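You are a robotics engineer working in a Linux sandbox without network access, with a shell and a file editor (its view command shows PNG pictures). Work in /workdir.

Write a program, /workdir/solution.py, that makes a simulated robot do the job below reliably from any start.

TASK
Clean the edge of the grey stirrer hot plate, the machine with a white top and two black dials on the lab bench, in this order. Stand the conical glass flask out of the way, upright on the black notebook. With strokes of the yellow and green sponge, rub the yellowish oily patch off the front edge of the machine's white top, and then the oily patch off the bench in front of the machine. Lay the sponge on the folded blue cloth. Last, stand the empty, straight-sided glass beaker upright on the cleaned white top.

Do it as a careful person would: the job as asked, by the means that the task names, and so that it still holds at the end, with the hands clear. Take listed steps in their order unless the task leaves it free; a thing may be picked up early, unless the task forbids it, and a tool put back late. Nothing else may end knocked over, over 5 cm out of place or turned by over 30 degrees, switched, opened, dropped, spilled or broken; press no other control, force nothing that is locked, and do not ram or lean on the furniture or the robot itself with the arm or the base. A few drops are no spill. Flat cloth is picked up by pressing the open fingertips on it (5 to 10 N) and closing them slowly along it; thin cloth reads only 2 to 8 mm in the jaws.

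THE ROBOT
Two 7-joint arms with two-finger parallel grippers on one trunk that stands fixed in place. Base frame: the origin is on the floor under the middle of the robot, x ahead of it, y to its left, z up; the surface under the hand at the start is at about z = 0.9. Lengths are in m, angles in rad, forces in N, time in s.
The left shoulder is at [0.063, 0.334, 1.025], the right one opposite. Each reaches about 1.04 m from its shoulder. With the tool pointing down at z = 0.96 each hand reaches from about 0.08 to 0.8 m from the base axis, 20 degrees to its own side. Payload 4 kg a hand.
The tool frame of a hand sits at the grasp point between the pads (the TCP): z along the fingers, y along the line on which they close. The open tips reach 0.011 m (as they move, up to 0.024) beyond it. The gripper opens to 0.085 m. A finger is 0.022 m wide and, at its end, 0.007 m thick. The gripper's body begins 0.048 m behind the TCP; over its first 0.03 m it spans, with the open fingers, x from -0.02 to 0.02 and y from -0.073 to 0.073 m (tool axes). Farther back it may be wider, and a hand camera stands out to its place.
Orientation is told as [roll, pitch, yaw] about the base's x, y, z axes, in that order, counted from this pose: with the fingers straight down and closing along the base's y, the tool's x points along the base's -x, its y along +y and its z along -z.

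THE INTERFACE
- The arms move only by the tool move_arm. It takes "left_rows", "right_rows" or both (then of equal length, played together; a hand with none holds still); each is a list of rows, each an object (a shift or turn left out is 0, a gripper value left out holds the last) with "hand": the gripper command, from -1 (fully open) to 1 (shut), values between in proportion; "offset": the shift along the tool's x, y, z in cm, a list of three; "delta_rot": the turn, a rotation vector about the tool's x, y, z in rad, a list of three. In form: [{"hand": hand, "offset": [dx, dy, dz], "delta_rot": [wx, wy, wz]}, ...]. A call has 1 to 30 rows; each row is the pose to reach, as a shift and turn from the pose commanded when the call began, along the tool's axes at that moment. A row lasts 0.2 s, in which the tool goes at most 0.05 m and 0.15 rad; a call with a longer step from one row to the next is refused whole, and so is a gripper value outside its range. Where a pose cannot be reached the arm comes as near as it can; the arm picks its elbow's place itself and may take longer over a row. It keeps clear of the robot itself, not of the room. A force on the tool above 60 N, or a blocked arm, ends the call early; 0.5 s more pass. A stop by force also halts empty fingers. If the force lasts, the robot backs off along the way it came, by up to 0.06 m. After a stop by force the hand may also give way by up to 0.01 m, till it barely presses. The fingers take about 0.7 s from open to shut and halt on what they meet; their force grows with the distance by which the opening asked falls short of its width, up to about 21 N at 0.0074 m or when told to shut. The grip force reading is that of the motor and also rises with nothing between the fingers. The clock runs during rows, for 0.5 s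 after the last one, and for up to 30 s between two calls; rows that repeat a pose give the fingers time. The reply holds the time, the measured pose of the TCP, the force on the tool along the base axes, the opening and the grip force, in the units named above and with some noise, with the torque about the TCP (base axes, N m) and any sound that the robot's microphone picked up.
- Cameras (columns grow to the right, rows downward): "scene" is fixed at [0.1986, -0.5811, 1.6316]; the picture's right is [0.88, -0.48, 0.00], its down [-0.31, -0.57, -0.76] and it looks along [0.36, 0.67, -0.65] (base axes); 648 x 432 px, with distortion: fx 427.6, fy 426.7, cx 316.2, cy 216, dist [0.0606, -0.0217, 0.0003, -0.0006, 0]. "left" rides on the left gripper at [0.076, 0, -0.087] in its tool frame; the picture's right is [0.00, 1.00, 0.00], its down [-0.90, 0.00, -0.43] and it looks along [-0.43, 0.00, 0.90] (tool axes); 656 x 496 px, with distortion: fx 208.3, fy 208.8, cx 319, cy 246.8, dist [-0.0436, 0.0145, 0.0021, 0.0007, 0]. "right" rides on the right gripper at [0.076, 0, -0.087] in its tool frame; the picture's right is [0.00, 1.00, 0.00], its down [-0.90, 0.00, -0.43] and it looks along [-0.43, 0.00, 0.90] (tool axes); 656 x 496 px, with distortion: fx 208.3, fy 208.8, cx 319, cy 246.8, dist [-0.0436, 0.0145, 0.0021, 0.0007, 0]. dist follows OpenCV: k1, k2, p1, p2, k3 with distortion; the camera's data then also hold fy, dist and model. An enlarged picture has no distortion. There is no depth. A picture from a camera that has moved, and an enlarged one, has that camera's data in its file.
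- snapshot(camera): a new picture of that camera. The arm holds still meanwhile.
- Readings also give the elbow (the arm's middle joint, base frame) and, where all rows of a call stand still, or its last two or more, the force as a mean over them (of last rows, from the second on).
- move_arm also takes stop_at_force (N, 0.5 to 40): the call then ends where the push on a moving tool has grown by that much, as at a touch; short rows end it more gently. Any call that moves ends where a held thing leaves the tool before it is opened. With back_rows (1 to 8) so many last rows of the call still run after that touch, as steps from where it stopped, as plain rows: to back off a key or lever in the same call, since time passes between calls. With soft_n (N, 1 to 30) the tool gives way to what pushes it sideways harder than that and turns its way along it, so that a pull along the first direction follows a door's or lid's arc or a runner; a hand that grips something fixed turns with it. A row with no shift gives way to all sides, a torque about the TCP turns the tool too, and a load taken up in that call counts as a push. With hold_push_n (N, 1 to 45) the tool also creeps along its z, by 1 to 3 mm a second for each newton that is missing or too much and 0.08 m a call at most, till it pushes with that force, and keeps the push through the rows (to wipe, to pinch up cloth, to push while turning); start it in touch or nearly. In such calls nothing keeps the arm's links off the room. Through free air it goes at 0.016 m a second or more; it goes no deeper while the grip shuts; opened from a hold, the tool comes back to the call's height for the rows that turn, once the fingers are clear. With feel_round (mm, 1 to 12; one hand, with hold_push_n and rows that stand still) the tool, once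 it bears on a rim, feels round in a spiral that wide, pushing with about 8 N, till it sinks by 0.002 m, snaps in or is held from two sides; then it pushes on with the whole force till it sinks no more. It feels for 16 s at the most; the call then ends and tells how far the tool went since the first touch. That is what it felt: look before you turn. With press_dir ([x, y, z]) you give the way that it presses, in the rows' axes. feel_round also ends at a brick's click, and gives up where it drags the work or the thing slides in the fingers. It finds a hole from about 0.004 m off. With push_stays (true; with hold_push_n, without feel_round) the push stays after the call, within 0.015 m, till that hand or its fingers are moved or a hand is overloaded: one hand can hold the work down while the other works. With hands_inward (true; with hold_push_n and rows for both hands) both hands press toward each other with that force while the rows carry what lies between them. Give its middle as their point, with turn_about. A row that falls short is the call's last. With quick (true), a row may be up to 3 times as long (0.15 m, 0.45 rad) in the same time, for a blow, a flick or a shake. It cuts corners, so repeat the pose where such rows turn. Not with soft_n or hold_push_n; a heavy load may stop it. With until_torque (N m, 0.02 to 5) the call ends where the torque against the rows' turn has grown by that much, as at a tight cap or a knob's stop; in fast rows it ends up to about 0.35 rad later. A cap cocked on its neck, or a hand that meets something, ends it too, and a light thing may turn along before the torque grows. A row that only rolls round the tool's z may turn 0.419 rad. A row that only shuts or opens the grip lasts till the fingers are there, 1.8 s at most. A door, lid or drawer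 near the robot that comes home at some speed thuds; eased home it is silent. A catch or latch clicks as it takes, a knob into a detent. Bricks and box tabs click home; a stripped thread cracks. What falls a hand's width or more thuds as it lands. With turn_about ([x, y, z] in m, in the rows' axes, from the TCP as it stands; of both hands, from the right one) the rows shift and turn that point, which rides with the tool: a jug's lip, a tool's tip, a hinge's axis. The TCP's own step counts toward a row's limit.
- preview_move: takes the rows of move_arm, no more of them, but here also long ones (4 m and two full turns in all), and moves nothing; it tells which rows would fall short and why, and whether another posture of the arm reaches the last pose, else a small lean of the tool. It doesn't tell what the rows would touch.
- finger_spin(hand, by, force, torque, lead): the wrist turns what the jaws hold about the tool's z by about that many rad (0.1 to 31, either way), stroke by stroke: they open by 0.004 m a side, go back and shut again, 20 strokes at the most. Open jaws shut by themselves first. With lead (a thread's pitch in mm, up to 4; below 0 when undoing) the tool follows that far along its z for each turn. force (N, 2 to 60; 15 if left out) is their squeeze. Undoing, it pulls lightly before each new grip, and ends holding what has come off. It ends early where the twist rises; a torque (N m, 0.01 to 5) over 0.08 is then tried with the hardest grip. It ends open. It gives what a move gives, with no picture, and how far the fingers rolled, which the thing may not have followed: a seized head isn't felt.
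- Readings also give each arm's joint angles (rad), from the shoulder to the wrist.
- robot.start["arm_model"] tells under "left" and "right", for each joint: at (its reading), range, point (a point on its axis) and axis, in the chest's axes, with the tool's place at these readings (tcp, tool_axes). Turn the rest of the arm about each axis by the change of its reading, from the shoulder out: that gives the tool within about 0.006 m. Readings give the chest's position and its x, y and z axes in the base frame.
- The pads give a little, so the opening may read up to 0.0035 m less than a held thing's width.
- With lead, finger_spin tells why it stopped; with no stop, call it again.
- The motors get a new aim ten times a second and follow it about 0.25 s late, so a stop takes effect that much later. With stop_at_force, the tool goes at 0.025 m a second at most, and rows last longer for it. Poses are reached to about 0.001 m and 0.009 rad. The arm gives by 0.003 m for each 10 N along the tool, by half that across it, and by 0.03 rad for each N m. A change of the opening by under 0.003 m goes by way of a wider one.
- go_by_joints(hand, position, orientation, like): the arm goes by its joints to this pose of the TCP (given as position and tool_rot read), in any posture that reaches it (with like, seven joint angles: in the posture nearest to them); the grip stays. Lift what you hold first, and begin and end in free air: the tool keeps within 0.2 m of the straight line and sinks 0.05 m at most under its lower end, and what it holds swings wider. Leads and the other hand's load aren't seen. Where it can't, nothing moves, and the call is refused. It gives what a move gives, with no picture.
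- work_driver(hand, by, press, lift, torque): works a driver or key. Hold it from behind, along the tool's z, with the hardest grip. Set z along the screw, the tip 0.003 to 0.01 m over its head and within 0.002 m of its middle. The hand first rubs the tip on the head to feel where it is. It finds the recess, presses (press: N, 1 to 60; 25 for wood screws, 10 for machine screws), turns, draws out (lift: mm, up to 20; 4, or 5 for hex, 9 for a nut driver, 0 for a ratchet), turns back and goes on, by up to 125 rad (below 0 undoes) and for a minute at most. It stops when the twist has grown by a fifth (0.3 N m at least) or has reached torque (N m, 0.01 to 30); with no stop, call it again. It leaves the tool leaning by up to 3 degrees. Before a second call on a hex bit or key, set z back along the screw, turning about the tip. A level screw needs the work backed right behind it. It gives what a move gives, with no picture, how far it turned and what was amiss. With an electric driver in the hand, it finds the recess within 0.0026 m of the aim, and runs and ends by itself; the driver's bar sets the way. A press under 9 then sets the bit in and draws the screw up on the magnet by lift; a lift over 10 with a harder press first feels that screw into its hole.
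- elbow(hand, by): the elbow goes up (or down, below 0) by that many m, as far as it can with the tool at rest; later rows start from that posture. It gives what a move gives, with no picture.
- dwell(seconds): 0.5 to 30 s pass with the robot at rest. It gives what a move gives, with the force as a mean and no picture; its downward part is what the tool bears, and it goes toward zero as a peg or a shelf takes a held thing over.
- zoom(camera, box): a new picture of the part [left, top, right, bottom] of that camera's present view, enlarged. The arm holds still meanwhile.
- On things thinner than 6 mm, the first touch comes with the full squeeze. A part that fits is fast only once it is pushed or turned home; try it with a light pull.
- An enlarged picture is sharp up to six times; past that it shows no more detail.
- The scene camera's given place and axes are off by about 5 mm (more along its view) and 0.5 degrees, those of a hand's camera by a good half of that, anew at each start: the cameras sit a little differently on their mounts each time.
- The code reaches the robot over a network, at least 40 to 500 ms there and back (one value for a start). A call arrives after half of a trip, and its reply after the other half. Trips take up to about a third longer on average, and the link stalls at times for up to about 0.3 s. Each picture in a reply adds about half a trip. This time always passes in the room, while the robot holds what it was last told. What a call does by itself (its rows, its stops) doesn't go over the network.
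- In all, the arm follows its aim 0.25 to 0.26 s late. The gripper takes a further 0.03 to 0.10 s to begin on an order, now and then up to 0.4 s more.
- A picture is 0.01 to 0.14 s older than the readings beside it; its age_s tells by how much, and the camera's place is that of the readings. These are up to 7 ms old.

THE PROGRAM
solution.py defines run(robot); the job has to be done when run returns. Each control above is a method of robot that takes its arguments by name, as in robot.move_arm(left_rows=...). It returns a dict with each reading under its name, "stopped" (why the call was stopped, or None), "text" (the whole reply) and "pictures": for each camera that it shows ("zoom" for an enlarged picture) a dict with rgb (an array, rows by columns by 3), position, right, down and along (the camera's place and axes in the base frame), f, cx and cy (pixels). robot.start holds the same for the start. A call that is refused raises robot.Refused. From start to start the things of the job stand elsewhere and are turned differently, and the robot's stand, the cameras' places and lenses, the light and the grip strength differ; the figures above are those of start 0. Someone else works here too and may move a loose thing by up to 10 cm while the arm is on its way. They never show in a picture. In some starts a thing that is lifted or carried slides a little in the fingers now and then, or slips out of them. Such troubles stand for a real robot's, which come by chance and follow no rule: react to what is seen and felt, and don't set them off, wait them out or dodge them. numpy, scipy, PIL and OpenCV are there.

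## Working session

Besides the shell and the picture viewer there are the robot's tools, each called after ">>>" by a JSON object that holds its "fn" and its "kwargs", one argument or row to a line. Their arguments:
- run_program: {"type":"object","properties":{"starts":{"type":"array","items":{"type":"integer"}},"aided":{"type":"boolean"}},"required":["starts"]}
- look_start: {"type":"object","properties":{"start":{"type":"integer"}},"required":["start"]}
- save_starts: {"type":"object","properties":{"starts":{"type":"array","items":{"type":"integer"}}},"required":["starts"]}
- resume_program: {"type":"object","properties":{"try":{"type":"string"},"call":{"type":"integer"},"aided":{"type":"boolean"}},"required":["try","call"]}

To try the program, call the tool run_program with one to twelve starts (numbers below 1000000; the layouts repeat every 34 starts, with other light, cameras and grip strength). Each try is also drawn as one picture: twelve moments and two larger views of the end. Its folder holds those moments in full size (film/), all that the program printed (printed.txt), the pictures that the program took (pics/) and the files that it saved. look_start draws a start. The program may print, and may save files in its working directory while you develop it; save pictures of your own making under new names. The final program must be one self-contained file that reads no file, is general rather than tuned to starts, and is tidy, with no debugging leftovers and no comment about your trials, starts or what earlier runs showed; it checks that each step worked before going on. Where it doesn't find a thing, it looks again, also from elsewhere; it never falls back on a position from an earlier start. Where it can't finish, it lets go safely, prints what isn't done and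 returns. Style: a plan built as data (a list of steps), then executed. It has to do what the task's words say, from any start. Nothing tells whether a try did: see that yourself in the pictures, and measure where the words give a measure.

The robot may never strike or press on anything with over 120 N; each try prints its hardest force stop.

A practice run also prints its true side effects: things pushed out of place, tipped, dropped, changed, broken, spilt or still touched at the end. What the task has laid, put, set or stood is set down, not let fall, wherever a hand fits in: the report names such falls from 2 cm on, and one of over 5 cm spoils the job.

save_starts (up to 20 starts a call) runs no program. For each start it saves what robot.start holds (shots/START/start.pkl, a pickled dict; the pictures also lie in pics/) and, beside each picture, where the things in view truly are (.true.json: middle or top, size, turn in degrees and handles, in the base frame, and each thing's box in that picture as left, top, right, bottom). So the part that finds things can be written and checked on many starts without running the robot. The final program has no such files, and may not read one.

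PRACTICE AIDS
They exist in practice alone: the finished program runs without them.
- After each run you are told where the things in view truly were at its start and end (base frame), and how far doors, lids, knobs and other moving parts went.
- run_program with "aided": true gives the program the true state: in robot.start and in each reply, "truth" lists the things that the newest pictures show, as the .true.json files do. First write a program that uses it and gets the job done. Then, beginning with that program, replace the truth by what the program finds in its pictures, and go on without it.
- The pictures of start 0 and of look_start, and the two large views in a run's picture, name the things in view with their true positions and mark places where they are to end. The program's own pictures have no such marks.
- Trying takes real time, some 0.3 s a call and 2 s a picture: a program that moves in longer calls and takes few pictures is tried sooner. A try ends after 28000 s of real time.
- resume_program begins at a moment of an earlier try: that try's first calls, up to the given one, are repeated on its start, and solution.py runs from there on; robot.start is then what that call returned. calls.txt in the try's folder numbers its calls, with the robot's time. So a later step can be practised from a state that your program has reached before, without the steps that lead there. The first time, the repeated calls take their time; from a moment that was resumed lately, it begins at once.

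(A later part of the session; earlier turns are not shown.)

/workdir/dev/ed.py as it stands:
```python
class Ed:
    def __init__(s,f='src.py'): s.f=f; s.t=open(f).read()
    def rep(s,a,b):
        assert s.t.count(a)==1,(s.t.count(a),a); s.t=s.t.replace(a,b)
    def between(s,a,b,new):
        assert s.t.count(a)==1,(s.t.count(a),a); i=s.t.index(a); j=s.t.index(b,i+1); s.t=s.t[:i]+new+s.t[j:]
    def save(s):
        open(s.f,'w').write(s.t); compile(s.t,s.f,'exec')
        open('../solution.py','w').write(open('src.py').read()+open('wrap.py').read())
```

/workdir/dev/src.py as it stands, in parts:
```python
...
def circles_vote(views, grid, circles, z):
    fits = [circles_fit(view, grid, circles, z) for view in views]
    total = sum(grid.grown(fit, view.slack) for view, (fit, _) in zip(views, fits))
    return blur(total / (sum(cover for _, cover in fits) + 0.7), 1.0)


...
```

View /workdir/dev/m1.png

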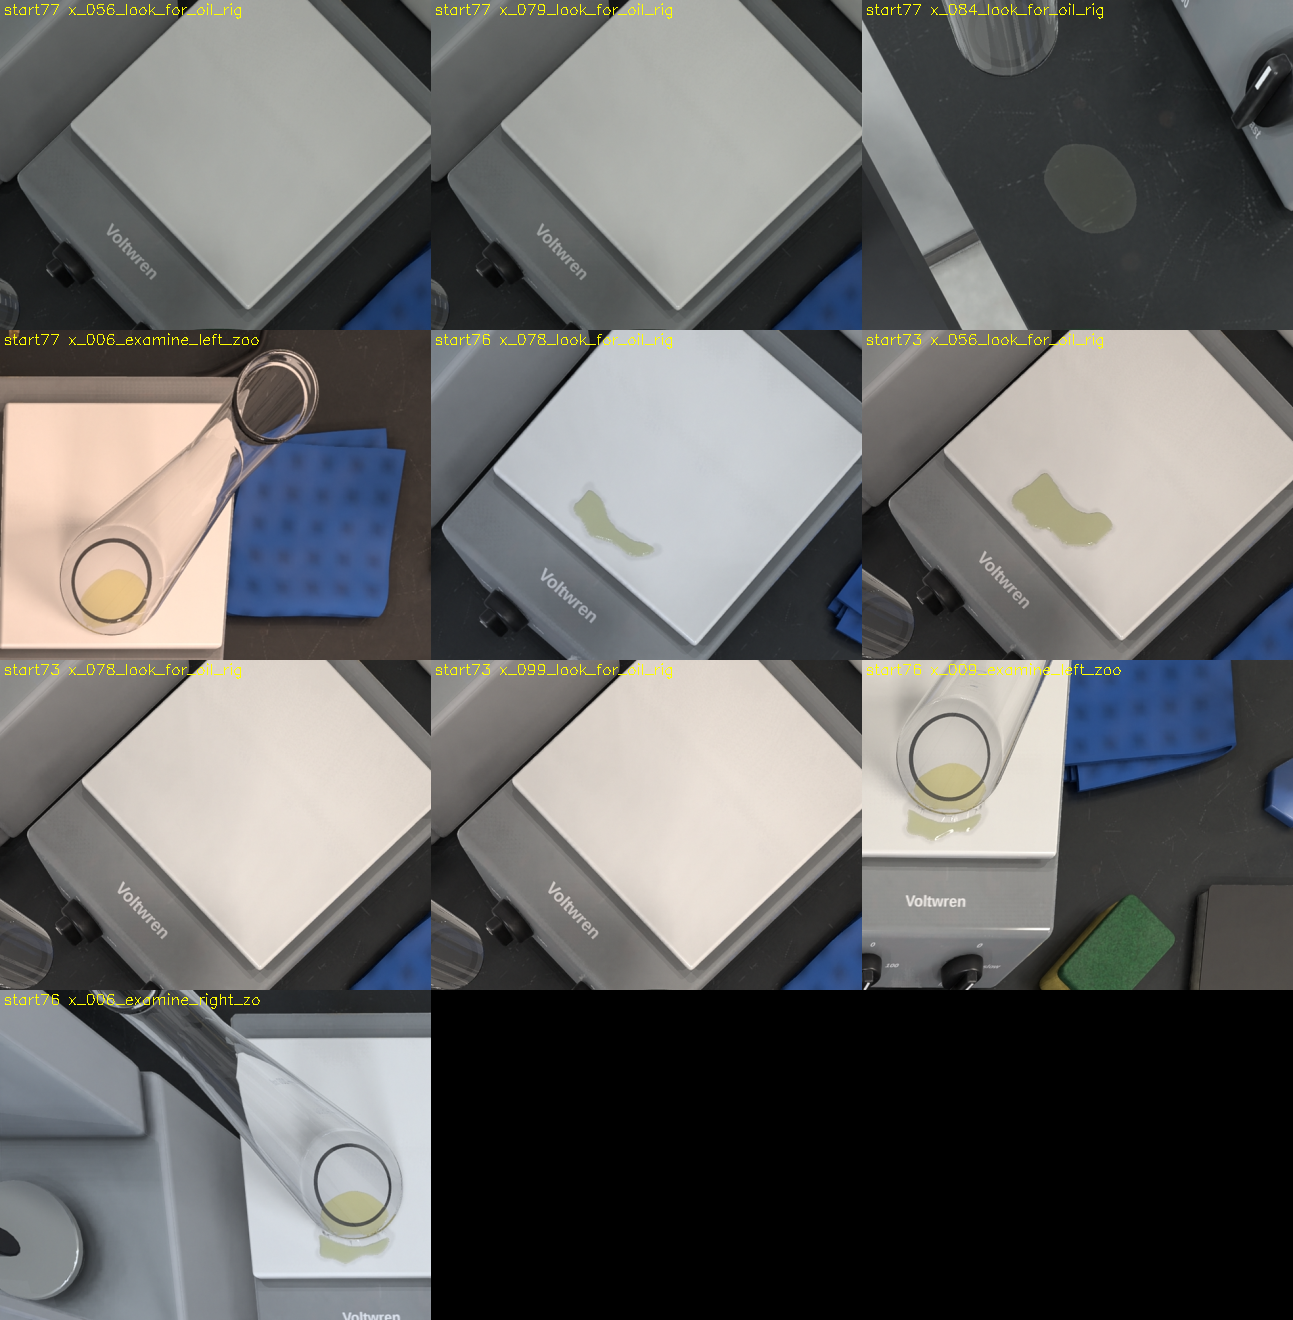

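```bash
cd /workdir/dev; cat ../runs/030_start76/printed.txt | head -20; grep -n "STEP\|Could not\|hold_beaker\|choose glass" ../runs/030_start76/log.txt | cut -c1-220; awk '/^ *[0-9]+ [0-9.]+ [lr] /{c[$4]++} END{for(k in c) print k,c[k]}' ../runs/030_start76/log.txt
```

```text
All steps are done.
1:STEP find the things on the bench
12:STEP stand the flask on the notebook
25:    > choose glass_grasp [[0.624, 0.1465, 1.1887, 0.7082, 0.65], [0.6608, 0.178, 1.125, 0.7082, 0.65], [0.6608, 0.178, 1.15, 0.7082, 0.65]] room 0.1058
33:    > choose glass_grasp [[0.622, 0.1394, 1.1887, 0.7027, 0.65], [0.6589, 0.1707, 1.125, 0.7027, 0.65], [0.6589, 0.1707, 1.15, 0.7027, 0.65]] room 0.1058
45:    > choose glass_stand [[0.518, -0.206, 1.038, 0.2742, 0.65], [0.4714, -0.2191, 1.1017, 0.2742, 0.65]] room 0.1447
69:STEP take the sponge
89:STEP rub the oil off the white top
216:STEP rub the oil off the bench
339:STEP lay the sponge on the cloth
366:STEP see that the flask and the sponge stay put
380:STEP stand the beaker on the white top
382:    > choose glass_grasp [[0.3709, 0.2686, 1.0445, -0.9498, 0.25], [0.3824, 0.2525, 0.967, -0.9498, 0.25], [0.3824, 0.2525, 0.992, -0.9498, 0.25]] room 0.0588
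399:    > choose glass_stand [[0.682, 0.174, 1.067, -0.2529, 0.25], [0.6628, 0.179, 1.1445, -0.2529, 0.25]] room 0.0479
416:STEP see that all stays put with the hands clear
locate 3
survey 2
touch_down 15
rest 12
rub 96
take_glass 6
look_for_oil 20
lay_sponge 7
stand_glass 11
release 9
lift_glass 3
take_sponge 10
line_up 9
```

```bash
cd /workdir/dev; cat > e18.py <<'EOF'
from ed import Ed
e=Ed()
e.rep('''        vote = sum(circles_vote(views, grid, glass.circles, z) * (heights == z) for z in np.unique(heights))
''','''        vote = sum(circles_vote(views, grid, glass.circles, z) * (heights == z)
                   for z in np.unique(heights))
''')
e.rep('''        polished = False
        for _ in range(8):
''','''        polished = False
        for rounds_done in range(8):
''')
e.rep('''            polished = not oil.any()
''','''            polished = rounds_done > 0 and not oil.any()
''')
e.save()
EOF
python3 e18.py; cp src.py ../solution.py; cd ..; awk 'length>100' solution.py | wc -l; python3 -m pyflakes solution.py 2>&1 | head; python3 -c "import solution"; grep -n "open(\|truth\|DEBUG\|imwrite\|pickle" solution.py
```

```text
0
python3.13: No module named pyflakes
```

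>>> {"fn": "run_program", "kwargs": {
  "starts": [79,80,81,82,83,84,85,86,87,88]
}}

```text
start 79: the program ran to its end; ended at 404 s after 237 calls; force stops 0; side effects: none; picture: runs/031_start79/film.png
truly, at the start (base frame, m): conical flask middle [0.645, 0.164, 1.072], turned 9.0 degrees; notebook middle [0.495, -0.21, 0.906], turned -168.0 degrees; sponge middle [0.577, -0.019, 0.916]; folded cleaning cloth middle [0.776, -0.06, 0.91], turned -7.0 degrees; lab beaker middle [0.39, 0.346, 0.947], turned 90.0 degrees; plate top [0.678, 0.17, 1.0], turned -90.0 degrees; stirrer plate heat dial middle [0.521, 0.215, 0.95], turned to 270.0 degrees (shut 270.0, open 0.0); stirring rod middle [0.368, -0.25, 0.903], turned -87.0 degrees; stirrer plate stir dial middle [0.521, 0.125, 0.95], turned to 0.0 degrees (shut 0.0, open 180.0); lab balance tare button middle [0.473, 0.378, 0.951], slid to -0.0 (shut 0.0, open 0.002); lab balance side door middle [0.618, 0.339, 1.091], slid to 0.0 (shut 0.0, open 0.108); measuring cylinder middle [0.718, -0.22, 1.025], turned -90.0 degrees; stirrer plate middle [0.663, 0.17, 0.95], turned -90.0 degrees; balance pan middle [0.618, 0.44, 0.993], turned 90.0 degrees
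truly, at the end (base frame, m): conical flask middle [0.487, -0.207, 0.985], turned -15.0 degrees; notebook middle [0.495, -0.21, 0.906], turned -168.0 degrees; sponge middle [0.768, -0.054, 0.936]; folded cleaning cloth middle [0.776, -0.06, 0.91], turned -7.0 degrees; lab beaker middle [0.681, 0.172, 1.047], turned 113.0 degrees; plate top [0.678, 0.17, 1.0], turned -90.0 degrees; lab balance tare button middle [0.473, 0.378, 0.951], slid to -0.0 (shut 0.0, open 0.002); lab balance side door middle [0.618, 0.339, 1.091], slid to 0.0 (shut 0.0, open 0.108); stirring rod middle [0.368, -0.25, 0.903], turned -87.0 degrees; stirrer plate heat dial middle [0.521, 0.215, 0.95], turned to 270.0 degrees (shut 270.0, open 0.0); balance pan middle [0.618, 0.44, 0.993], turned 90.0 degrees; lab balance middle [0.593, 0.44, 1.055], turned -90.0 degrees; stirrer plate stir dial middle [0.521, 0.125, 0.95], turned to 0.0 degrees (shut 0.0, open 180.0); measuring cylinder middle [0.718, -0.22, 1.025], turned -90.0 degrees; test tube rack middle [0.528, -0.44, 0.937], turned -90.0 degrees
truly, parts that move: stirrer plate heat dial turns from 270 (shut) to 0 (open) degrees: 270 at the start, 270 to 270 on the way, 270 at the end; stirrer plate stir dial turns from 0 (shut) to 180 (open) degrees: 0 at the start, 0 to 0 on the way, 0 at the end; lab balance tare button slides from 0 (shut) to 2 (open) mm: -0 at the start, -0 to -0 on the way, -0 at the end; lab balance side door slides from 0 (shut) to 108 (open) mm: 0 at the start, 0 to 0 on the way, 0 at the end; right lab bench gas tap turns from 0 (shut) to 88 (open) degrees: 0 at the start, 0 to 0 on the way, 0 at the end; top lab bench drawer slides from 0 (shut) to 525 (open) mm: 0 at the start, 0 to 0 on the way, 0 at the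 end; second lab bench drawer slides from 0 (shut) to 525 (open) mm: 0 at the start, 0 to 0 on the way, 0 at the end; socket switch turns from -7 (shut) to 7 (open) degrees: -7 at the start, -7 to -7 on the way, -7 at the end
All steps are done.

start 80: the program ran to its end; ended at 524 s after 310 calls; force stops 0; side effects: none; picture: runs/031_start80/film.png
truly, at the start (base frame, m): conical flask middle [0.608, 0.07, 1.072], turned 90.0 degrees; notebook middle [0.47, -0.31, 0.906], turned 90.0 degrees; sponge middle [0.453, -0.135, 0.916]; folded cleaning cloth middle [0.69, -0.16, 0.91], turned 90.0 degrees; lab beaker middle [0.403, 0.166, 0.947], turned -109.0 degrees; plate top [0.628, 0.07, 1.0], turned -90.0 degrees; lab balance side door middle [0.568, 0.239, 1.091], slid to 0.0 (shut 0.0, open 0.108); stirrer plate heat dial middle [0.471, 0.115, 0.95], turned to 270.0 degrees (shut 270.0, open 0.0); stirrer plate stir dial middle [0.471, 0.025, 0.95], turned to 0.0 degrees (shut 0.0, open 180.0); lab balance tare button middle [0.423, 0.278, 0.951], slid to -0.0 (shut 0.0, open 0.002); stirring rod middle [0.318, -0.35, 0.903], turned -87.0 degrees; stirrer plate middle [0.613, 0.07, 0.95], turned -90.0 degrees; balance pan middle [0.568, 0.34, 0.993], turned 90.0 degrees; lab balance middle [0.543, 0.34, 1.055], turned -90.0 degrees; measuring cylinder middle [0.668, -0.32, 1.025], turned -90.0 degrees
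truly, at the end (base frame, m): conical flask middle [0.465, -0.306, 0.985], turned 57.0 degrees; notebook middle [0.47, -0.31, 0.906], turned 90.0 degrees; sponge middle [0.684, -0.171, 0.936]; folded cleaning cloth middle [0.693, -0.159, 0.91], turned 90.0 degrees; lab beaker middle [0.632, 0.066, 1.047], turned -73.0 degrees; plate top [0.628, 0.07, 1.0], turned -90.0 degrees; lab balance side door middle [0.568, 0.239, 1.091], slid to 0.0 (shut 0.0, open 0.108); lab balance tare button middle [0.423, 0.278, 0.951], slid to -0.0 (shut 0.0, open 0.002); balance pan middle [0.568, 0.34, 0.993], turned 90.0 degrees; lab balance middle [0.543, 0.34, 1.055], turned -90.0 degrees; stirring rod middle [0.318, -0.35, 0.903], turned -87.0 degrees; stirrer plate stir dial middle [0.471, 0.025, 0.95], turned to 0.0 degrees (shut 0.0, open 180.0); measuring cylinder middle [0.668, -0.32, 1.025], turned -90.0 degrees; stirrer plate heat dial middle [0.471, 0.115, 0.95], turned to 270.0 degrees (shut 270.0, open 0.0)
truly, parts that move: lab balance side door slides from 0 (shut) to 108 (open) mm: 0 at the start, 0 to 0 on the way, 0 at the end; stirrer plate heat dial turns from 270 (shut) to 0 (open) degrees: 270 at the start, 270 to 270 on the way, 270 at the end; stirrer plate stir dial turns from 0 (shut) to 180 (open) degrees: 0 at the start, 0 to 0 on the way, 0 at the end; lab balance tare button slides from 0 (shut) to 2 (open) mm: -0 at the start, -0 to -0 on the way, -0 at the end; right lab bench gas tap turns from 0 (shut) to 88 (open) degrees: 0 at the start, 0 to 0 on the way, 0 at the end; top lab bench drawer slides from 0 (shut) to 525 (open) mm: 0 at the start, 0 to 0 on the way, 0 at the end; second lab bench drawer slides from 0 (shut) to 525 (open) mm: 0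 at the start, 0 to 0 on the way, 0 at the end; socket switch turns from -7 (shut) to 7 (open) degrees: -7 at the start, -7 to -7 on the way, -7 at the end
Could not see that the flask and the sponge stay put: the sponge had to be put back on the blue cloth.
All steps are done.

start 81: the program ran to its end; ended at 445 s after 237 calls; force stops 0; side effects: none; picture: runs/031_start81/film.png
truly, at the start (base frame, m): conical flask middle [0.601, 0.085, 1.072], turned 49.0 degrees; notebook middle [0.429, -0.29, 0.906], turned 2.0 degrees; sponge middle [0.361, -0.111, 0.916]; folded cleaning cloth middle [0.69, -0.16, 0.91], turned 90.0 degrees; lab beaker middle [0.374, 0.163, 0.947], turned -114.0 degrees; plate top [0.628, 0.07, 1.0], turned -90.0 degrees; lab balance side door middle [0.568, 0.239, 1.091], slid to 0.0 (shut 0.0, open 0.108); stirrer plate heat dial middle [0.471, 0.115, 0.95], turned to 270.0 degrees (shut 270.0, open 0.0); lab balance tare button middle [0.423, 0.278, 0.951], slid to -0.0 (shut 0.0, open 0.002); stirrer plate stir dial middle [0.471, 0.025, 0.95], turned to 0.0 degrees (shut 0.0, open 180.0); balance pan middle [0.568, 0.34, 0.993], turned 90.0 degrees; stirring rod middle [0.318, -0.35, 0.903], turned -87.0 degrees; lab balance middle [0.543, 0.34, 1.055], turned -90.0 degrees; stirrer plate middle [0.613, 0.07, 0.95], turned -90.0 degrees; measuring cylinder middle [0.668, -0.32, 1.025], turned -90.0 degrees
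truly, at the end (base frame, m): conical flask middle [0.43, -0.29, 0.985], turned 19.0 degrees; notebook middle [0.429, -0.29, 0.906], turned 3.0 degrees; sponge middle [0.678, -0.162, 0.936]; folded cleaning cloth middle [0.69, -0.16, 0.91], turned 90.0 degrees; lab beaker middle [0.628, 0.066, 1.047], turned -75.0 degrees; plate top [0.628, 0.07, 1.0], turned -90.0 degrees; lab balance side door middle [0.568, 0.239, 1.091], slid to 0.0 (shut 0.0, open 0.108); lab balance tare button middle [0.423, 0.278, 0.951], slid to -0.0 (shut 0.0, open 0.002); balance pan middle [0.568, 0.34, 0.993], turned 90.0 degrees; lab balance middle [0.543, 0.34, 1.055], turned -90.0 degrees; stirrer plate stir dial middle [0.471, 0.025, 0.95], turned to 0.0 degrees (shut 0.0, open 180.0); stirring rod middle [0.318, -0.35, 0.903], turned -87.0 degrees; measuring cylinder middle [0.668, -0.32, 1.025], turned -90.0 degrees; stirrer plate heat dial middle [0.471, 0.115, 0.95], turned to 270.0 degrees (shut 270.0, open 0.0)
truly, parts that move: lab balance side door slides from 0 (shut) to 108 (open) mm: 0 at the start, 0 to 0 on the way, 0 at the end; stirrer plate heat dial turns from 270 (shut) to 0 (open) degrees: 270 at the start, 270 to 270 on the way, 270 at the end; lab balance tare button slides from 0 (shut) to 2 (open) mm: -0 at the start, -0 to -0 on the way, -0 at the end; stirrer plate stir dial turns from 0 (shut) to 180 (open) degrees: 0 at the start, 0 to 0 on the way, 0 at the end; right lab bench gas tap turns from 0 (shut) to 88 (open) degrees: 0 at the start, 0 to 0 on the way, 0 at the end; top lab bench drawer slides from 0 (shut) to 525 (open) mm: 0 at the start, 0 to 0 on the way, 0 at the end; second lab bench drawer slides from 0 (shut) to 525 (open) mm: 0 at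 the start, 0 to 0 on the way, 0 at the end; socket switch turns from -7 (shut) to 7 (open) degrees: -7 at the start, -7 to -7 on the way, -7 at the end
All steps are done.

start 82: the program ran to its end; ended at 367 s after 218 calls; force stops 0; side effects: none; picture: runs/031_start82/film.png
truly, at the start (base frame, m): conical flask middle [0.608, 0.12, 1.072], turned 90.0 degrees; notebook middle [0.441, -0.271, 0.906], turned 177.0 degrees; sponge middle [0.392, -0.046, 0.916]; folded cleaning cloth middle [0.672, -0.108, 0.91], turned 176.0 degrees; lab beaker middle [0.351, 0.225, 0.947], turned 82.0 degrees; plate top [0.628, 0.12, 1.0], turned -90.0 degrees; stirrer plate heat dial middle [0.471, 0.165, 0.95], turned to 270.0 degrees (shut 270.0, open 0.0); lab balance side door middle [0.568, 0.289, 1.091], slid to 0.0 (shut 0.0, open 0.108); stirrer plate stir dial middle [0.471, 0.075, 0.95], turned to 0.0 degrees (shut 0.0, open 180.0); lab balance tare button middle [0.423, 0.328, 0.951], slid to -0.0 (shut 0.0, open 0.002); stirring rod middle [0.318, -0.3, 0.903], turned -87.0 degrees; stirrer plate middle [0.612, 0.12, 0.95], turned -90.0 degrees; balance pan middle [0.568, 0.39, 0.993], turned 90.0 degrees; measuring cylinder middle [0.668, -0.27, 1.025], turned -90.0 degrees; lab balance middle [0.543, 0.39, 1.055], turned -90.0 degrees
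truly, at the end (base frame, m): conical flask middle [0.44, -0.27, 0.985], turned 60.0 degrees; notebook middle [0.441, -0.271, 0.906], turned 177.0 degrees; sponge middle [0.661, -0.109, 0.936]; folded cleaning cloth middle [0.672, -0.108, 0.91], turned 176.0 degrees; lab beaker middle [0.625, 0.116, 1.047], turned 122.0 degrees; plate top [0.628, 0.12, 1.0], turned -90.0 degrees; lab balance side door middle [0.568, 0.289, 1.091], slid to 0.0 (shut 0.0, open 0.108); lab balance tare button middle [0.423, 0.328, 0.951], slid to -0.0 (shut 0.0, open 0.002); balance pan middle [0.568, 0.39, 0.993], turned 90.0 degrees; stirring rod middle [0.318, -0.3, 0.903], turned -87.0 degrees; lab balance middle [0.543, 0.39, 1.055], turned -90.0 degrees; stirrer plate heat dial middle [0.471, 0.165, 0.95], turned to 270.0 degrees (shut 270.0, open 0.0); measuring cylinder middle [0.668, -0.27, 1.025], turned -90.0 degrees; stirrer plate stir dial middle [0.471, 0.075, 0.95], turned to 0.0 degrees (shut 0.0, open 180.0)
truly, parts that move: stirrer plate heat dial turns from 270 (shut) to 0 (open) degrees: 270 at the start, 270 to 270 on the way, 270 at the end; lab balance side door slides from 0 (shut) to 108 (open) mm: 0 at the start, 0 to 0 on the way, 0 at the end; stirrer plate stir dial turns from 0 (shut) to 180 (open) degrees: 0 at the start, 0 to 0 on the way, 0 at the end; lab balance tare button slides from 0 (shut) to 2 (open) mm: -0 at the start, -0 to -0 on the way, -0 at the end; right lab bench gas tap turns from 0 (shut) to 88 (open) degrees: 0 at the start, 0 to 0 on the way, 0 at the end; top lab bench drawer slides from 0 (shut) to 525 (open) mm: 0 at the start, 0 to 0 on the way, 0 at the end; second lab bench drawer slides from 0 (shut) to 525 (open) mm: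 0 at the start, 0 to 0 on the way, 0 at the end; socket switch turns from -7 (shut) to 7 (open) degrees: -7 at the start, -7 to -7 on the way, -7 at the end
All steps are done.

start 83: the program ran to its end; ended at 304 s after 202 calls; force stops 0; side effects: none; picture: runs/031_start83/film.png
truly, at the start (base frame, m): conical flask middle [0.608, 0.12, 1.072], turned 90.0 degrees; notebook middle [0.47, -0.26, 0.906], turned 90.0 degrees; sponge middle [0.485, -0.088, 0.916]; folded cleaning cloth middle [0.69, -0.11, 0.91], turned 90.0 degrees; lab beaker middle [0.34, 0.296, 0.947], turned 90.0 degrees; plate top [0.628, 0.12, 1.0], turned -90.0 degrees; lab balance side door middle [0.568, 0.289, 1.091], slid to 0.0 (shut 0.0, open 0.108); stirrer plate heat dial middle [0.471, 0.165, 0.95], turned to 270.0 degrees (shut 270.0, open 0.0); lab balance tare button middle [0.423, 0.328, 0.951], slid to -0.0 (shut 0.0, open 0.002); stirrer plate stir dial middle [0.471, 0.075, 0.95], turned to 0.0 degrees (shut 0.0, open 180.0); stirring rod middle [0.318, -0.3, 0.903], turned -87.0 degrees; balance pan middle [0.568, 0.39, 0.993], turned 90.0 degrees; stirrer plate middle [0.613, 0.12, 0.95], turned -90.0 degrees; lab balance middle [0.543, 0.39, 1.055], turned -90.0 degrees; measuring cylinder middle [0.668, -0.27, 1.025], turned -90.0 degrees
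truly, at the end (base frame, m): conical flask middle [0.473, -0.255, 0.985], turned 62.0 degrees; notebook middle [0.47, -0.26, 0.906], turned 90.0 degrees; sponge middle [0.685, -0.108, 0.936]; folded cleaning cloth middle [0.689, -0.111, 0.91], turned 90.0 degrees; lab beaker middle [0.628, 0.12, 1.047], turned 32.0 degrees; plate top [0.628, 0.12, 1.0], turned -90.0 degrees; lab balance side door middle [0.568, 0.289, 1.091], slid to 0.0 (shut 0.0, open 0.108); lab balance tare button middle [0.423, 0.328, 0.951], slid to -0.0 (shut 0.0, open 0.002); balance pan middle [0.568, 0.39, 0.993], turned 90.0 degrees; stirring rod middle [0.318, -0.3, 0.903], turned -87.0 degrees; lab balance middle [0.543, 0.39, 1.055], turned -90.0 degrees; stirrer plate heat dial middle [0.471, 0.165, 0.95], turned to 270.0 degrees (shut 270.0, open 0.0); measuring cylinder middle [0.668, -0.27, 1.025], turned -90.0 degrees; stirrer plate stir dial middle [0.471, 0.075, 0.95], turned to 0.0 degrees (shut 0.0, open 180.0)
truly, parts that move: lab balance side door slides from 0 (shut) to 108 (open) mm: 0 at the start, 0 to 0 on the way, 0 at the end; stirrer plate heat dial turns from 270 (shut) to 0 (open) degrees: 270 at the start, 270 to 270 on the way, 270 at the end; lab balance tare button slides from 0 (shut) to 2 (open) mm: -0 at the start, -0 to -0 on the way, -0 at the end; stirrer plate stir dial turns from 0 (shut) to 180 (open) degrees: 0 at the start, 0 to 0 on the way, 0 at the end; right lab bench gas tap turns from 0 (shut) to 88 (open) degrees: 0 at the start, 0 to 0 on the way, 0 at the end; top lab bench drawer slides from 0 (shut) to 525 (open) mm: 0 at the start, 0 to 0 on the way, 0 at the end; second lab bench drawer slides from 0 (shut) to 525 (open) mm: 0 at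 the start, 0 to 0 on the way, 0 at the end; socket switch turns from -7 (shut) to 7 (open) degrees: -7 at the start, -7 to -7 on the way, -7 at the end
All steps are done.

start 84: the program ran to its end; ended at 413 s after 247 calls; force stops 0; side effects: none; picture: runs/031_start84/film.png
truly, at the start (base frame, m): conical flask middle [0.561, 0.051, 1.072], turned 123.0 degrees; notebook middle [0.42, -0.31, 0.906], turned 90.0 degrees; sponge middle [0.299, -0.067, 0.916]; folded cleaning cloth middle [0.64, -0.16, 0.91], turned 90.0 degrees; lab beaker middle [0.29, 0.246, 0.947], turned 90.0 degrees; lab balance side door middle [0.518, 0.239, 1.091], slid to 0.0 (shut 0.0, open 0.108); stirrer plate heat dial middle [0.421, 0.115, 0.95], turned to 270.0 degrees (shut 270.0, open 0.0); stirrer plate stir dial middle [0.421, 0.025, 0.95], turned to 0.0 degrees (shut 0.0, open 180.0); lab balance tare button middle [0.373, 0.278, 0.951], slid to -0.0 (shut 0.0, open 0.002); stirrer plate middle [0.563, 0.07, 0.95], turned -90.0 degrees; balance pan middle [0.518, 0.34, 0.993], turned 90.0 degrees; lab balance middle [0.493, 0.34, 1.055], turned -90.0 degrees; stirring rod middle [0.268, -0.35, 0.903], turned -87.0 degrees; measuring cylinder middle [0.618, -0.32, 1.025], turned -90.0 degrees
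truly, at the end (base frame, m): conical flask middle [0.424, -0.3, 0.985], turned 90.0 degrees; notebook middle [0.42, -0.31, 0.906], turned 90.0 degrees; sponge middle [0.629, -0.164, 0.936]; folded cleaning cloth middle [0.64, -0.16, 0.91], turned 90.0 degrees; lab beaker middle [0.578, 0.072, 1.047], turned 107.0 degrees; plate top [0.578, 0.07, 1.0], turned -90.0 degrees; lab balance side door middle [0.518, 0.239, 1.091], slid to 0.0 (shut 0.0, open 0.108); lab balance tare button middle [0.373, 0.278, 0.951], slid to -0.0 (shut 0.0, open 0.002); balance pan middle [0.518, 0.34, 0.993], turned 90.0 degrees; lab balance middle [0.493, 0.34, 1.055], turned -90.0 degrees; measuring cylinder middle [0.618, -0.32, 1.025], turned -90.0 degrees; stirrer plate stir dial middle [0.421, 0.025, 0.95], turned to 0.0 degrees (shut 0.0, open 180.0); stirrer plate heat dial middle [0.421, 0.115, 0.95], turned to 270.0 degrees (shut 270.0, open 0.0); stirring rod middle [0.268, -0.35, 0.903], turned -87.0 degrees; test tube middle [0.817, -0.271, 1.299], turned 158.0 degrees; test tube middle [0.817, -0.301, 1.299], turned 158.0 degrees
truly, parts that move: lab balance side door slides from 0 (shut) to 108 (open) mm: 0 at the start, 0 to 0 on the way, 0 at the end; stirrer plate heat dial turns from 270 (shut) to 0 (open) degrees: 270 at the start, 270 to 270 on the way, 270 at the end; stirrer plate stir dial turns from 0 (shut) to 180 (open) degrees: 0 at the start, 0 to 0 on the way, 0 at the end; lab balance tare button slides from 0 (shut) to 2 (open) mm: -0 at the start, -0 to -0 on the way, -0 at the end; right lab bench gas tap turns from 0 (shut) to 88 (open) degrees: 0 at the start, 0 to 0 on the way, 0 at the end; top lab bench drawer slides from 0 (shut) to 525 (open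) mm: 0 at the start, 0 to 0 on the way, 0 at the end; second lab bench drawer slides from 0 (shut) to 525 (open) mm: 0 at the start, 0 to 0 on the way, 0 at the end; socket switch turns from -7 (shut) to 7 (open) degrees: -7 at the start, -7 to -7 on the way, -7 at the end
All steps are done.

start 85: the program ran to its end; ended at 392 s after 233 calls; force stops 0; side effects: none; picture: runs/031_start85/film.png
truly, at the start (base frame, m): conical flask middle [0.599, 0.13, 1.072], turned 162.0 degrees; notebook middle [0.43, -0.263, 0.906], turned -173.0 degrees; sponge middle [0.46, -0.078, 0.916]; folded cleaning cloth middle [0.69, -0.11, 0.91], turned 90.0 degrees; lab beaker middle [0.362, 0.226, 0.947], turned -17.0 degrees; plate top [0.628, 0.12, 1.0], turned -90.0 degrees; lab balance side door middle [0.568, 0.289, 1.091], slid to 0.0 (shut 0.0, open 0.108); stirrer plate heat dial middle [0.471, 0.165, 0.95], turned to 270.0 degrees (shut 270.0, open 0.0); stirrer plate stir dial middle [0.471, 0.075, 0.95], turned to 0.0 degrees (shut 0.0, open 180.0); lab balance tare button middle [0.423, 0.328, 0.951], slid to -0.0 (shut 0.0, open 0.002); balance pan middle [0.568, 0.39, 0.993], turned 90.0 degrees; stirrer plate middle [0.612, 0.12, 0.95], turned -90.0 degrees; stirring rod middle [0.318, -0.3, 0.903], turned -87.0 degrees; lab balance middle [0.543, 0.39, 1.055], turned -90.0 degrees; measuring cylinder middle [0.668, -0.27, 1.025], turned -90.0 degrees
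truly, at the end (base frame, m): conical flask middle [0.439, -0.257, 0.985], turned 137.0 degrees; notebook middle [0.43, -0.263, 0.906], turned -173.0 degrees; sponge middle [0.684, -0.108, 0.936]; folded cleaning cloth middle [0.69, -0.11, 0.91], turned 90.0 degrees; lab beaker middle [0.625, 0.12, 1.047], turned -6.0 degrees; plate top [0.628, 0.12, 1.0], turned -90.0 degrees; lab balance side door middle [0.568, 0.289, 1.091], slid to 0.0 (shut 0.0, open 0.108); lab balance tare button middle [0.423, 0.328, 0.951], slid to -0.0 (shut 0.0, open 0.002); balance pan middle [0.568, 0.39, 0.993], turned 90.0 degrees; stirring rod middle [0.318, -0.3, 0.903], turned -87.0 degrees; lab balance middle [0.543, 0.39, 1.055], turned -90.0 degrees; stirrer plate heat dial middle [0.471, 0.165, 0.95], turned to 270.0 degrees (shut 270.0, open 0.0); measuring cylinder middle [0.668, -0.27, 1.025], turned -90.0 degrees; stirrer plate stir dial middle [0.471, 0.075, 0.95], turned to 0.0 degrees (shut 0.0, open 180.0)
truly, parts that move: lab balance side door slides from 0 (shut) to 108 (open) mm: 0 at the start, 0 to 0 on the way, 0 at the end; stirrer plate heat dial turns from 270 (shut) to 0 (open) degrees: 270 at the start, 270 to 270 on the way, 270 at the end; stirrer plate stir dial turns from 0 (shut) to 180 (open) degrees: 0 at the start, 0 to 0 on the way, 0 at the end; lab balance tare button slides from 0 (shut) to 2 (open) mm: -0 at the start, -0 to -0 on the way, -0 at the end; right lab bench gas tap turns from 0 (shut) to 88 (open) degrees: 0 at the start, 0 to 0 on the way, 0 at the end; top lab bench drawer slides from 0 (shut) to 525 (open) mm: 0 at the start, 0 to 0 on the way, 0 at the end; second lab bench drawer slides from 0 (shut) to 525 (open) mm: 0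 at the start, 0 to 0 on the way, 0 at the end; socket switch turns from -7 (shut) to 7 (open) degrees: -7 at the start, -7 to -7 on the way, -7 at the end
Could not stand the beaker on the white top: the beaker slipped out of the fingers.
All steps are done.

start 86: the program ran to its end; ended at 382 s after 252 calls; force stops 0; side effects: none; picture: runs/031_start86/film.png
truly, at the start (base frame, m): conical flask middle [0.566, 0.116, 1.072], turned -170.0 degrees; notebook middle [0.406, -0.246, 0.906], turned 2.0 degrees; sponge middle [0.346, -0.018, 0.916]; folded cleaning cloth middle [0.64, -0.11, 0.91], turned 90.0 degrees; lab beaker middle [0.323, 0.222, 0.947], turned -59.0 degrees; plate top [0.578, 0.12, 1.0], turned -90.0 degrees; lab balance side door middle [0.518, 0.289, 1.091], slid to 0.0 (shut 0.0, open 0.108); stirrer plate heat dial middle [0.421, 0.165, 0.95], turned to 270.0 degrees (shut 270.0, open 0.0); stirrer plate stir dial middle [0.421, 0.075, 0.95], turned to 0.0 degrees (shut 0.0, open 180.0); lab balance tare button middle [0.373, 0.328, 0.951], slid to -0.0 (shut 0.0, open 0.002); stirrer plate middle [0.563, 0.12, 0.95], turned -90.0 degrees; stirring rod middle [0.268, -0.3, 0.903], turned -87.0 degrees; balance pan middle [0.518, 0.39, 0.993], turned 90.0 degrees; measuring cylinder middle [0.618, -0.27, 1.025], turned -90.0 degrees; lab balance middle [0.493, 0.39, 1.055], turned -90.0 degrees; test tube rack middle [0.428, -0.49, 0.937], turned -90.0 degrees
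truly, at the end (base frame, m): conical flask middle [0.402, -0.246, 0.985], turned 162.0 degrees; notebook middle [0.406, -0.246, 0.906], turned 2.0 degrees; sponge middle [0.626, -0.111, 0.937]; folded cleaning cloth middle [0.64, -0.11, 0.91], turned 90.0 degrees; lab beaker middle [0.576, 0.119, 1.047], turned -48.0 degrees; plate top [0.578, 0.12, 1.0], turned -90.0 degrees; lab balance side door middle [0.518, 0.289, 1.091], slid to 0.0 (shut 0.0, open 0.108); lab balance tare button middle [0.373, 0.328, 0.951], slid to -0.0 (shut 0.0, open 0.002); balance pan middle [0.518, 0.39, 0.993], turned 90.0 degrees; lab balance middle [0.493, 0.39, 1.055], turned -90.0 degrees; measuring cylinder middle [0.618, -0.27, 1.025], turned -90.0 degrees; stirrer plate heat dial middle [0.421, 0.165, 0.95], turned to 270.0 degrees (shut 270.0, open 0.0); stirring rod middle [0.268, -0.3, 0.903], turned -87.0 degrees; stirrer plate stir dial middle [0.421, 0.075, 0.95], turned to 0.0 degrees (shut 0.0, open 180.0); test tube middle [0.817, -0.221, 1.299], turned 158.0 degrees; test tube middle [0.817, -0.251, 1.299], turned 158.0 degrees
truly, parts that move: lab balance side door slides from 0 (shut) to 108 (open) mm: 0 at the start, 0 to 0 on the way, 0 at the end; stirrer plate heat dial turns from 270 (shut) to 0 (open) degrees: 270 at the start, 270 to 270 on the way, 270 at the end; stirrer plate stir dial turns from 0 (shut) to 180 (open) degrees: 0 at the start, 0 to 0 on the way, 0 at the end; lab balance tare button slides from 0 (shut) to 2 (open) mm: -0 at the start, -0 to -0 on the way, -0 at the end; right lab bench gas tap turns from 0 (shut) to 88 (open) degrees: 0 at the start, 0 to 0 on the way, 0 at the end; top lab bench drawer slides from 0 (shut) to 525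 (open) mm: 0 at the start, 0 to 0 on the way, 0 at the end; socket switch turns from -7 (shut) to 7 (open) degrees: -7 at the start, -7 to -7 on the way, -7 at the end; second socket switch turns from -7 (shut) to 7 (open) degrees: 7 at the start, 7 to 7 on the way, 7 at the end
Could not stand the beaker on the white top: the beaker slid down in the fingers.
All steps are done.

start 87: the program ran to its end; ended at 349 s after 228 calls; force stops 0; side effects: none; picture: runs/031_start87/film.png
truly, at the start (base frame, m): conical flask middle [0.596, 0.109, 1.072], turned -94.0 degrees; notebook middle [0.485, -0.261, 0.906], turned 173.0 degrees; sponge middle [0.375, -0.028, 0.916]; folded cleaning cloth middle [0.76, -0.113, 0.91], turned 103.0 degrees; lab beaker middle [0.338, 0.219, 0.947], turned 1.0 degrees; lab balance side door middle [0.568, 0.289, 1.091], slid to 0.0 (shut 0.0, open 0.108); stirrer plate heat dial middle [0.471, 0.165, 0.95], turned to 270.0 degrees (shut 270.0, open 0.0); lab balance tare button middle [0.423, 0.328, 0.951], slid to -0.0 (shut 0.0, open 0.002); stirrer plate stir dial middle [0.471, 0.075, 0.95], turned to 0.0 degrees (shut 0.0, open 180.0); stirring rod middle [0.318, -0.3, 0.903], turned -87.0 degrees; balance pan middle [0.568, 0.39, 0.993], turned 90.0 degrees; lab balance middle [0.543, 0.39, 1.055], turned -90.0 degrees; stirrer plate middle [0.613, 0.12, 0.95], turned -90.0 degrees; measuring cylinder middle [0.668, -0.27, 1.025], turned -90.0 degrees
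truly, at the end (base frame, m): conical flask middle [0.476, -0.255, 0.985], turned -123.0 degrees; notebook middle [0.485, -0.261, 0.906], turned 173.0 degrees; sponge middle [0.734, -0.112, 0.936]; folded cleaning cloth middle [0.76, -0.113, 0.91], turned 103.0 degrees; lab beaker middle [0.624, 0.118, 1.047], turned -1.0 degrees; plate top [0.628, 0.12, 1.0], turned -90.0 degrees; lab balance side door middle [0.568, 0.289, 1.091], slid to 0.0 (shut 0.0, open 0.108); lab balance tare button middle [0.423, 0.328, 0.951], slid to -0.0 (shut 0.0, open 0.002); balance pan middle [0.568, 0.39, 0.993], turned 90.0 degrees; stirring rod middle [0.318, -0.3, 0.903], turned -87.0 degrees; lab balance middle [0.543, 0.39, 1.055], turned -90.0 degrees; stirrer plate heat dial middle [0.471, 0.165, 0.95], turned to 270.0 degrees (shut 270.0, open 0.0); measuring cylinder middle [0.668, -0.27, 1.025], turned -90.0 degrees; stirrer plate stir dial middle [0.471, 0.075, 0.95], turned to 0.0 degrees (shut 0.0, open 180.0)
truly, parts that move: lab balance side door slides from 0 (shut) to 108 (open) mm: 0 at the start, 0 to 0 on the way, 0 at the end; stirrer plate heat dial turns from 270 (shut) to 0 (open) degrees: 270 at the start, 270 to 270 on the way, 270 at the end; lab balance tare button slides from 0 (shut) to 2 (open) mm: -0 at the start, -0 to -0 on the way, -0 at the end; stirrer plate stir dial turns from 0 (shut) to 180 (open) degrees: 0 at the start, 0 to 0 on the way, 0 at the end; right lab bench gas tap turns from 0 (shut) to 88 (open) degrees: 0 at the start, 0 to 0 on the way, 0 at the end; socket switch turns from -7 (shut) to 7 (open) degrees: -7 at the start, -7 to -7 on the way, -7 at the end; top lab bench drawer slides from 0 (shut) to 525 (open) mm: 0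 at the start, 0 to 0 on the way, 0 at the end; second lab bench drawer slides from 0 (shut) to 525 (open) mm: 0 at the start, 0 to 0 on the way, 0 at the end
All steps are done.

start 88: the program ran to its end; ended at 538 s after 264 calls; force stops 0; side effects: none; picture: runs/031_start88/film.png
truly, at the start (base frame, m): conical flask middle [0.551, 0.156, 1.072], turned -171.0 degrees; notebook middle [0.42, -0.21, 0.906], turned 90.0 degrees; sponge middle [0.299, -0.014, 0.916]; folded cleaning cloth middle [0.666, -0.055, 0.91], turned 96.0 degrees; lab beaker middle [0.347, 0.26, 0.947], turned 157.0 degrees; plate top [0.578, 0.17, 1.0], turned -90.0 degrees; lab balance side door middle [0.518, 0.339, 1.091], slid to 0.0 (shut 0.0, open 0.108); stirrer plate heat dial middle [0.421, 0.215, 0.95], turned to 270.0 degrees (shut 270.0, open 0.0); lab balance tare button middle [0.373, 0.378, 0.951], slid to -0.0 (shut 0.0, open 0.002); stirrer plate stir dial middle [0.421, 0.125, 0.95], turned to 0.0 degrees (shut 0.0, open 180.0); balance pan middle [0.518, 0.44, 0.993], turned 90.0 degrees; lab balance middle [0.493, 0.44, 1.055], turned -90.0 degrees; stirrer plate middle [0.563, 0.17, 0.95], turned -90.0 degrees; stirring rod middle [0.268, -0.25, 0.903], turned -87.0 degrees; measuring cylinder middle [0.618, -0.22, 1.025], turned -90.0 degrees; test tube rack middle [0.428, -0.44, 0.937], turned -90.0 degrees
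truly, at the end (base frame, m): conical flask middle [0.42, -0.207, 0.985], turned 164.0 degrees; notebook middle [0.42, -0.21, 0.906], turned 90.0 degrees; sponge middle [0.652, -0.056, 0.936]; folded cleaning cloth middle [0.666, -0.055, 0.91], turned 96.0 degrees; lab beaker middle [0.579, 0.169, 1.047], turned 154.0 degrees; plate top [0.578, 0.17, 1.0], turned -90.0 degrees; lab balance side door middle [0.518, 0.339, 1.091], slid to 0.0 (shut 0.0, open 0.108); lab balance tare button middle [0.373, 0.378, 0.951], slid to -0.0 (shut 0.0, open 0.002); balance pan middle [0.518, 0.44, 0.993], turned 90.0 degrees; stirrer plate heat dial middle [0.421, 0.215, 0.95], turned to 270.0 degrees (shut 270.0, open 0.0); lab balance middle [0.493, 0.44, 1.055], turned -90.0 degrees; measuring cylinder middle [0.618, -0.22, 1.025], turned -90.0 degrees; stirring rod middle [0.268, -0.25, 0.903], turned -87.0 degrees; stirrer plate stir dial middle [0.421, 0.125, 0.95], turned to 0.0 degrees (shut 0.0, open 180.0); test tube rack middle [0.428, -0.44, 0.937], turned -90.0 degrees; test tube middle [0.817, -0.201, 1.299], turned 158.0 degrees
truly, parts that move: lab balance side door slides from 0 (shut) to 108 (open) mm: 0 at the start, 0 to 0 on the way, 0 at the end; stirrer plate heat dial turns from 270 (shut) to 0 (open) degrees: 270 at the start, 270 to 270 on the way, 270 at the end; lab balance tare button slides from 0 (shut) to 2 (open) mm: -0 at the start, -0 to -0 on the way, -0 at the end; stirrer plate stir dial turns from 0 (shut) to 180 (open) degrees: 0 at the start, 0 to 0 on the way, 0 at the end; right lab bench gas tap turns from 0 (shut) to 88 (open) degrees: 0 at the start, 0 to 0 on the way, 0 at the end; top lab bench drawer slides from 0 (shut) to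 525 (open) mm: 0 at the start, 0 to 0 on the way, 0 at the end; socket switch turns from -7 (shut) to 7 (open) degrees: -7 at the start, -7 to -7 on the way, -7 at the end; second socket switch turns from -7 (shut) to 7 (open) degrees: 7 at the start, 7 to 7 on the way, 7 at the end
All steps are done.
```

```bash
cd /workdir/dev; python3 chk.py 031
```

```text
(no output)
```

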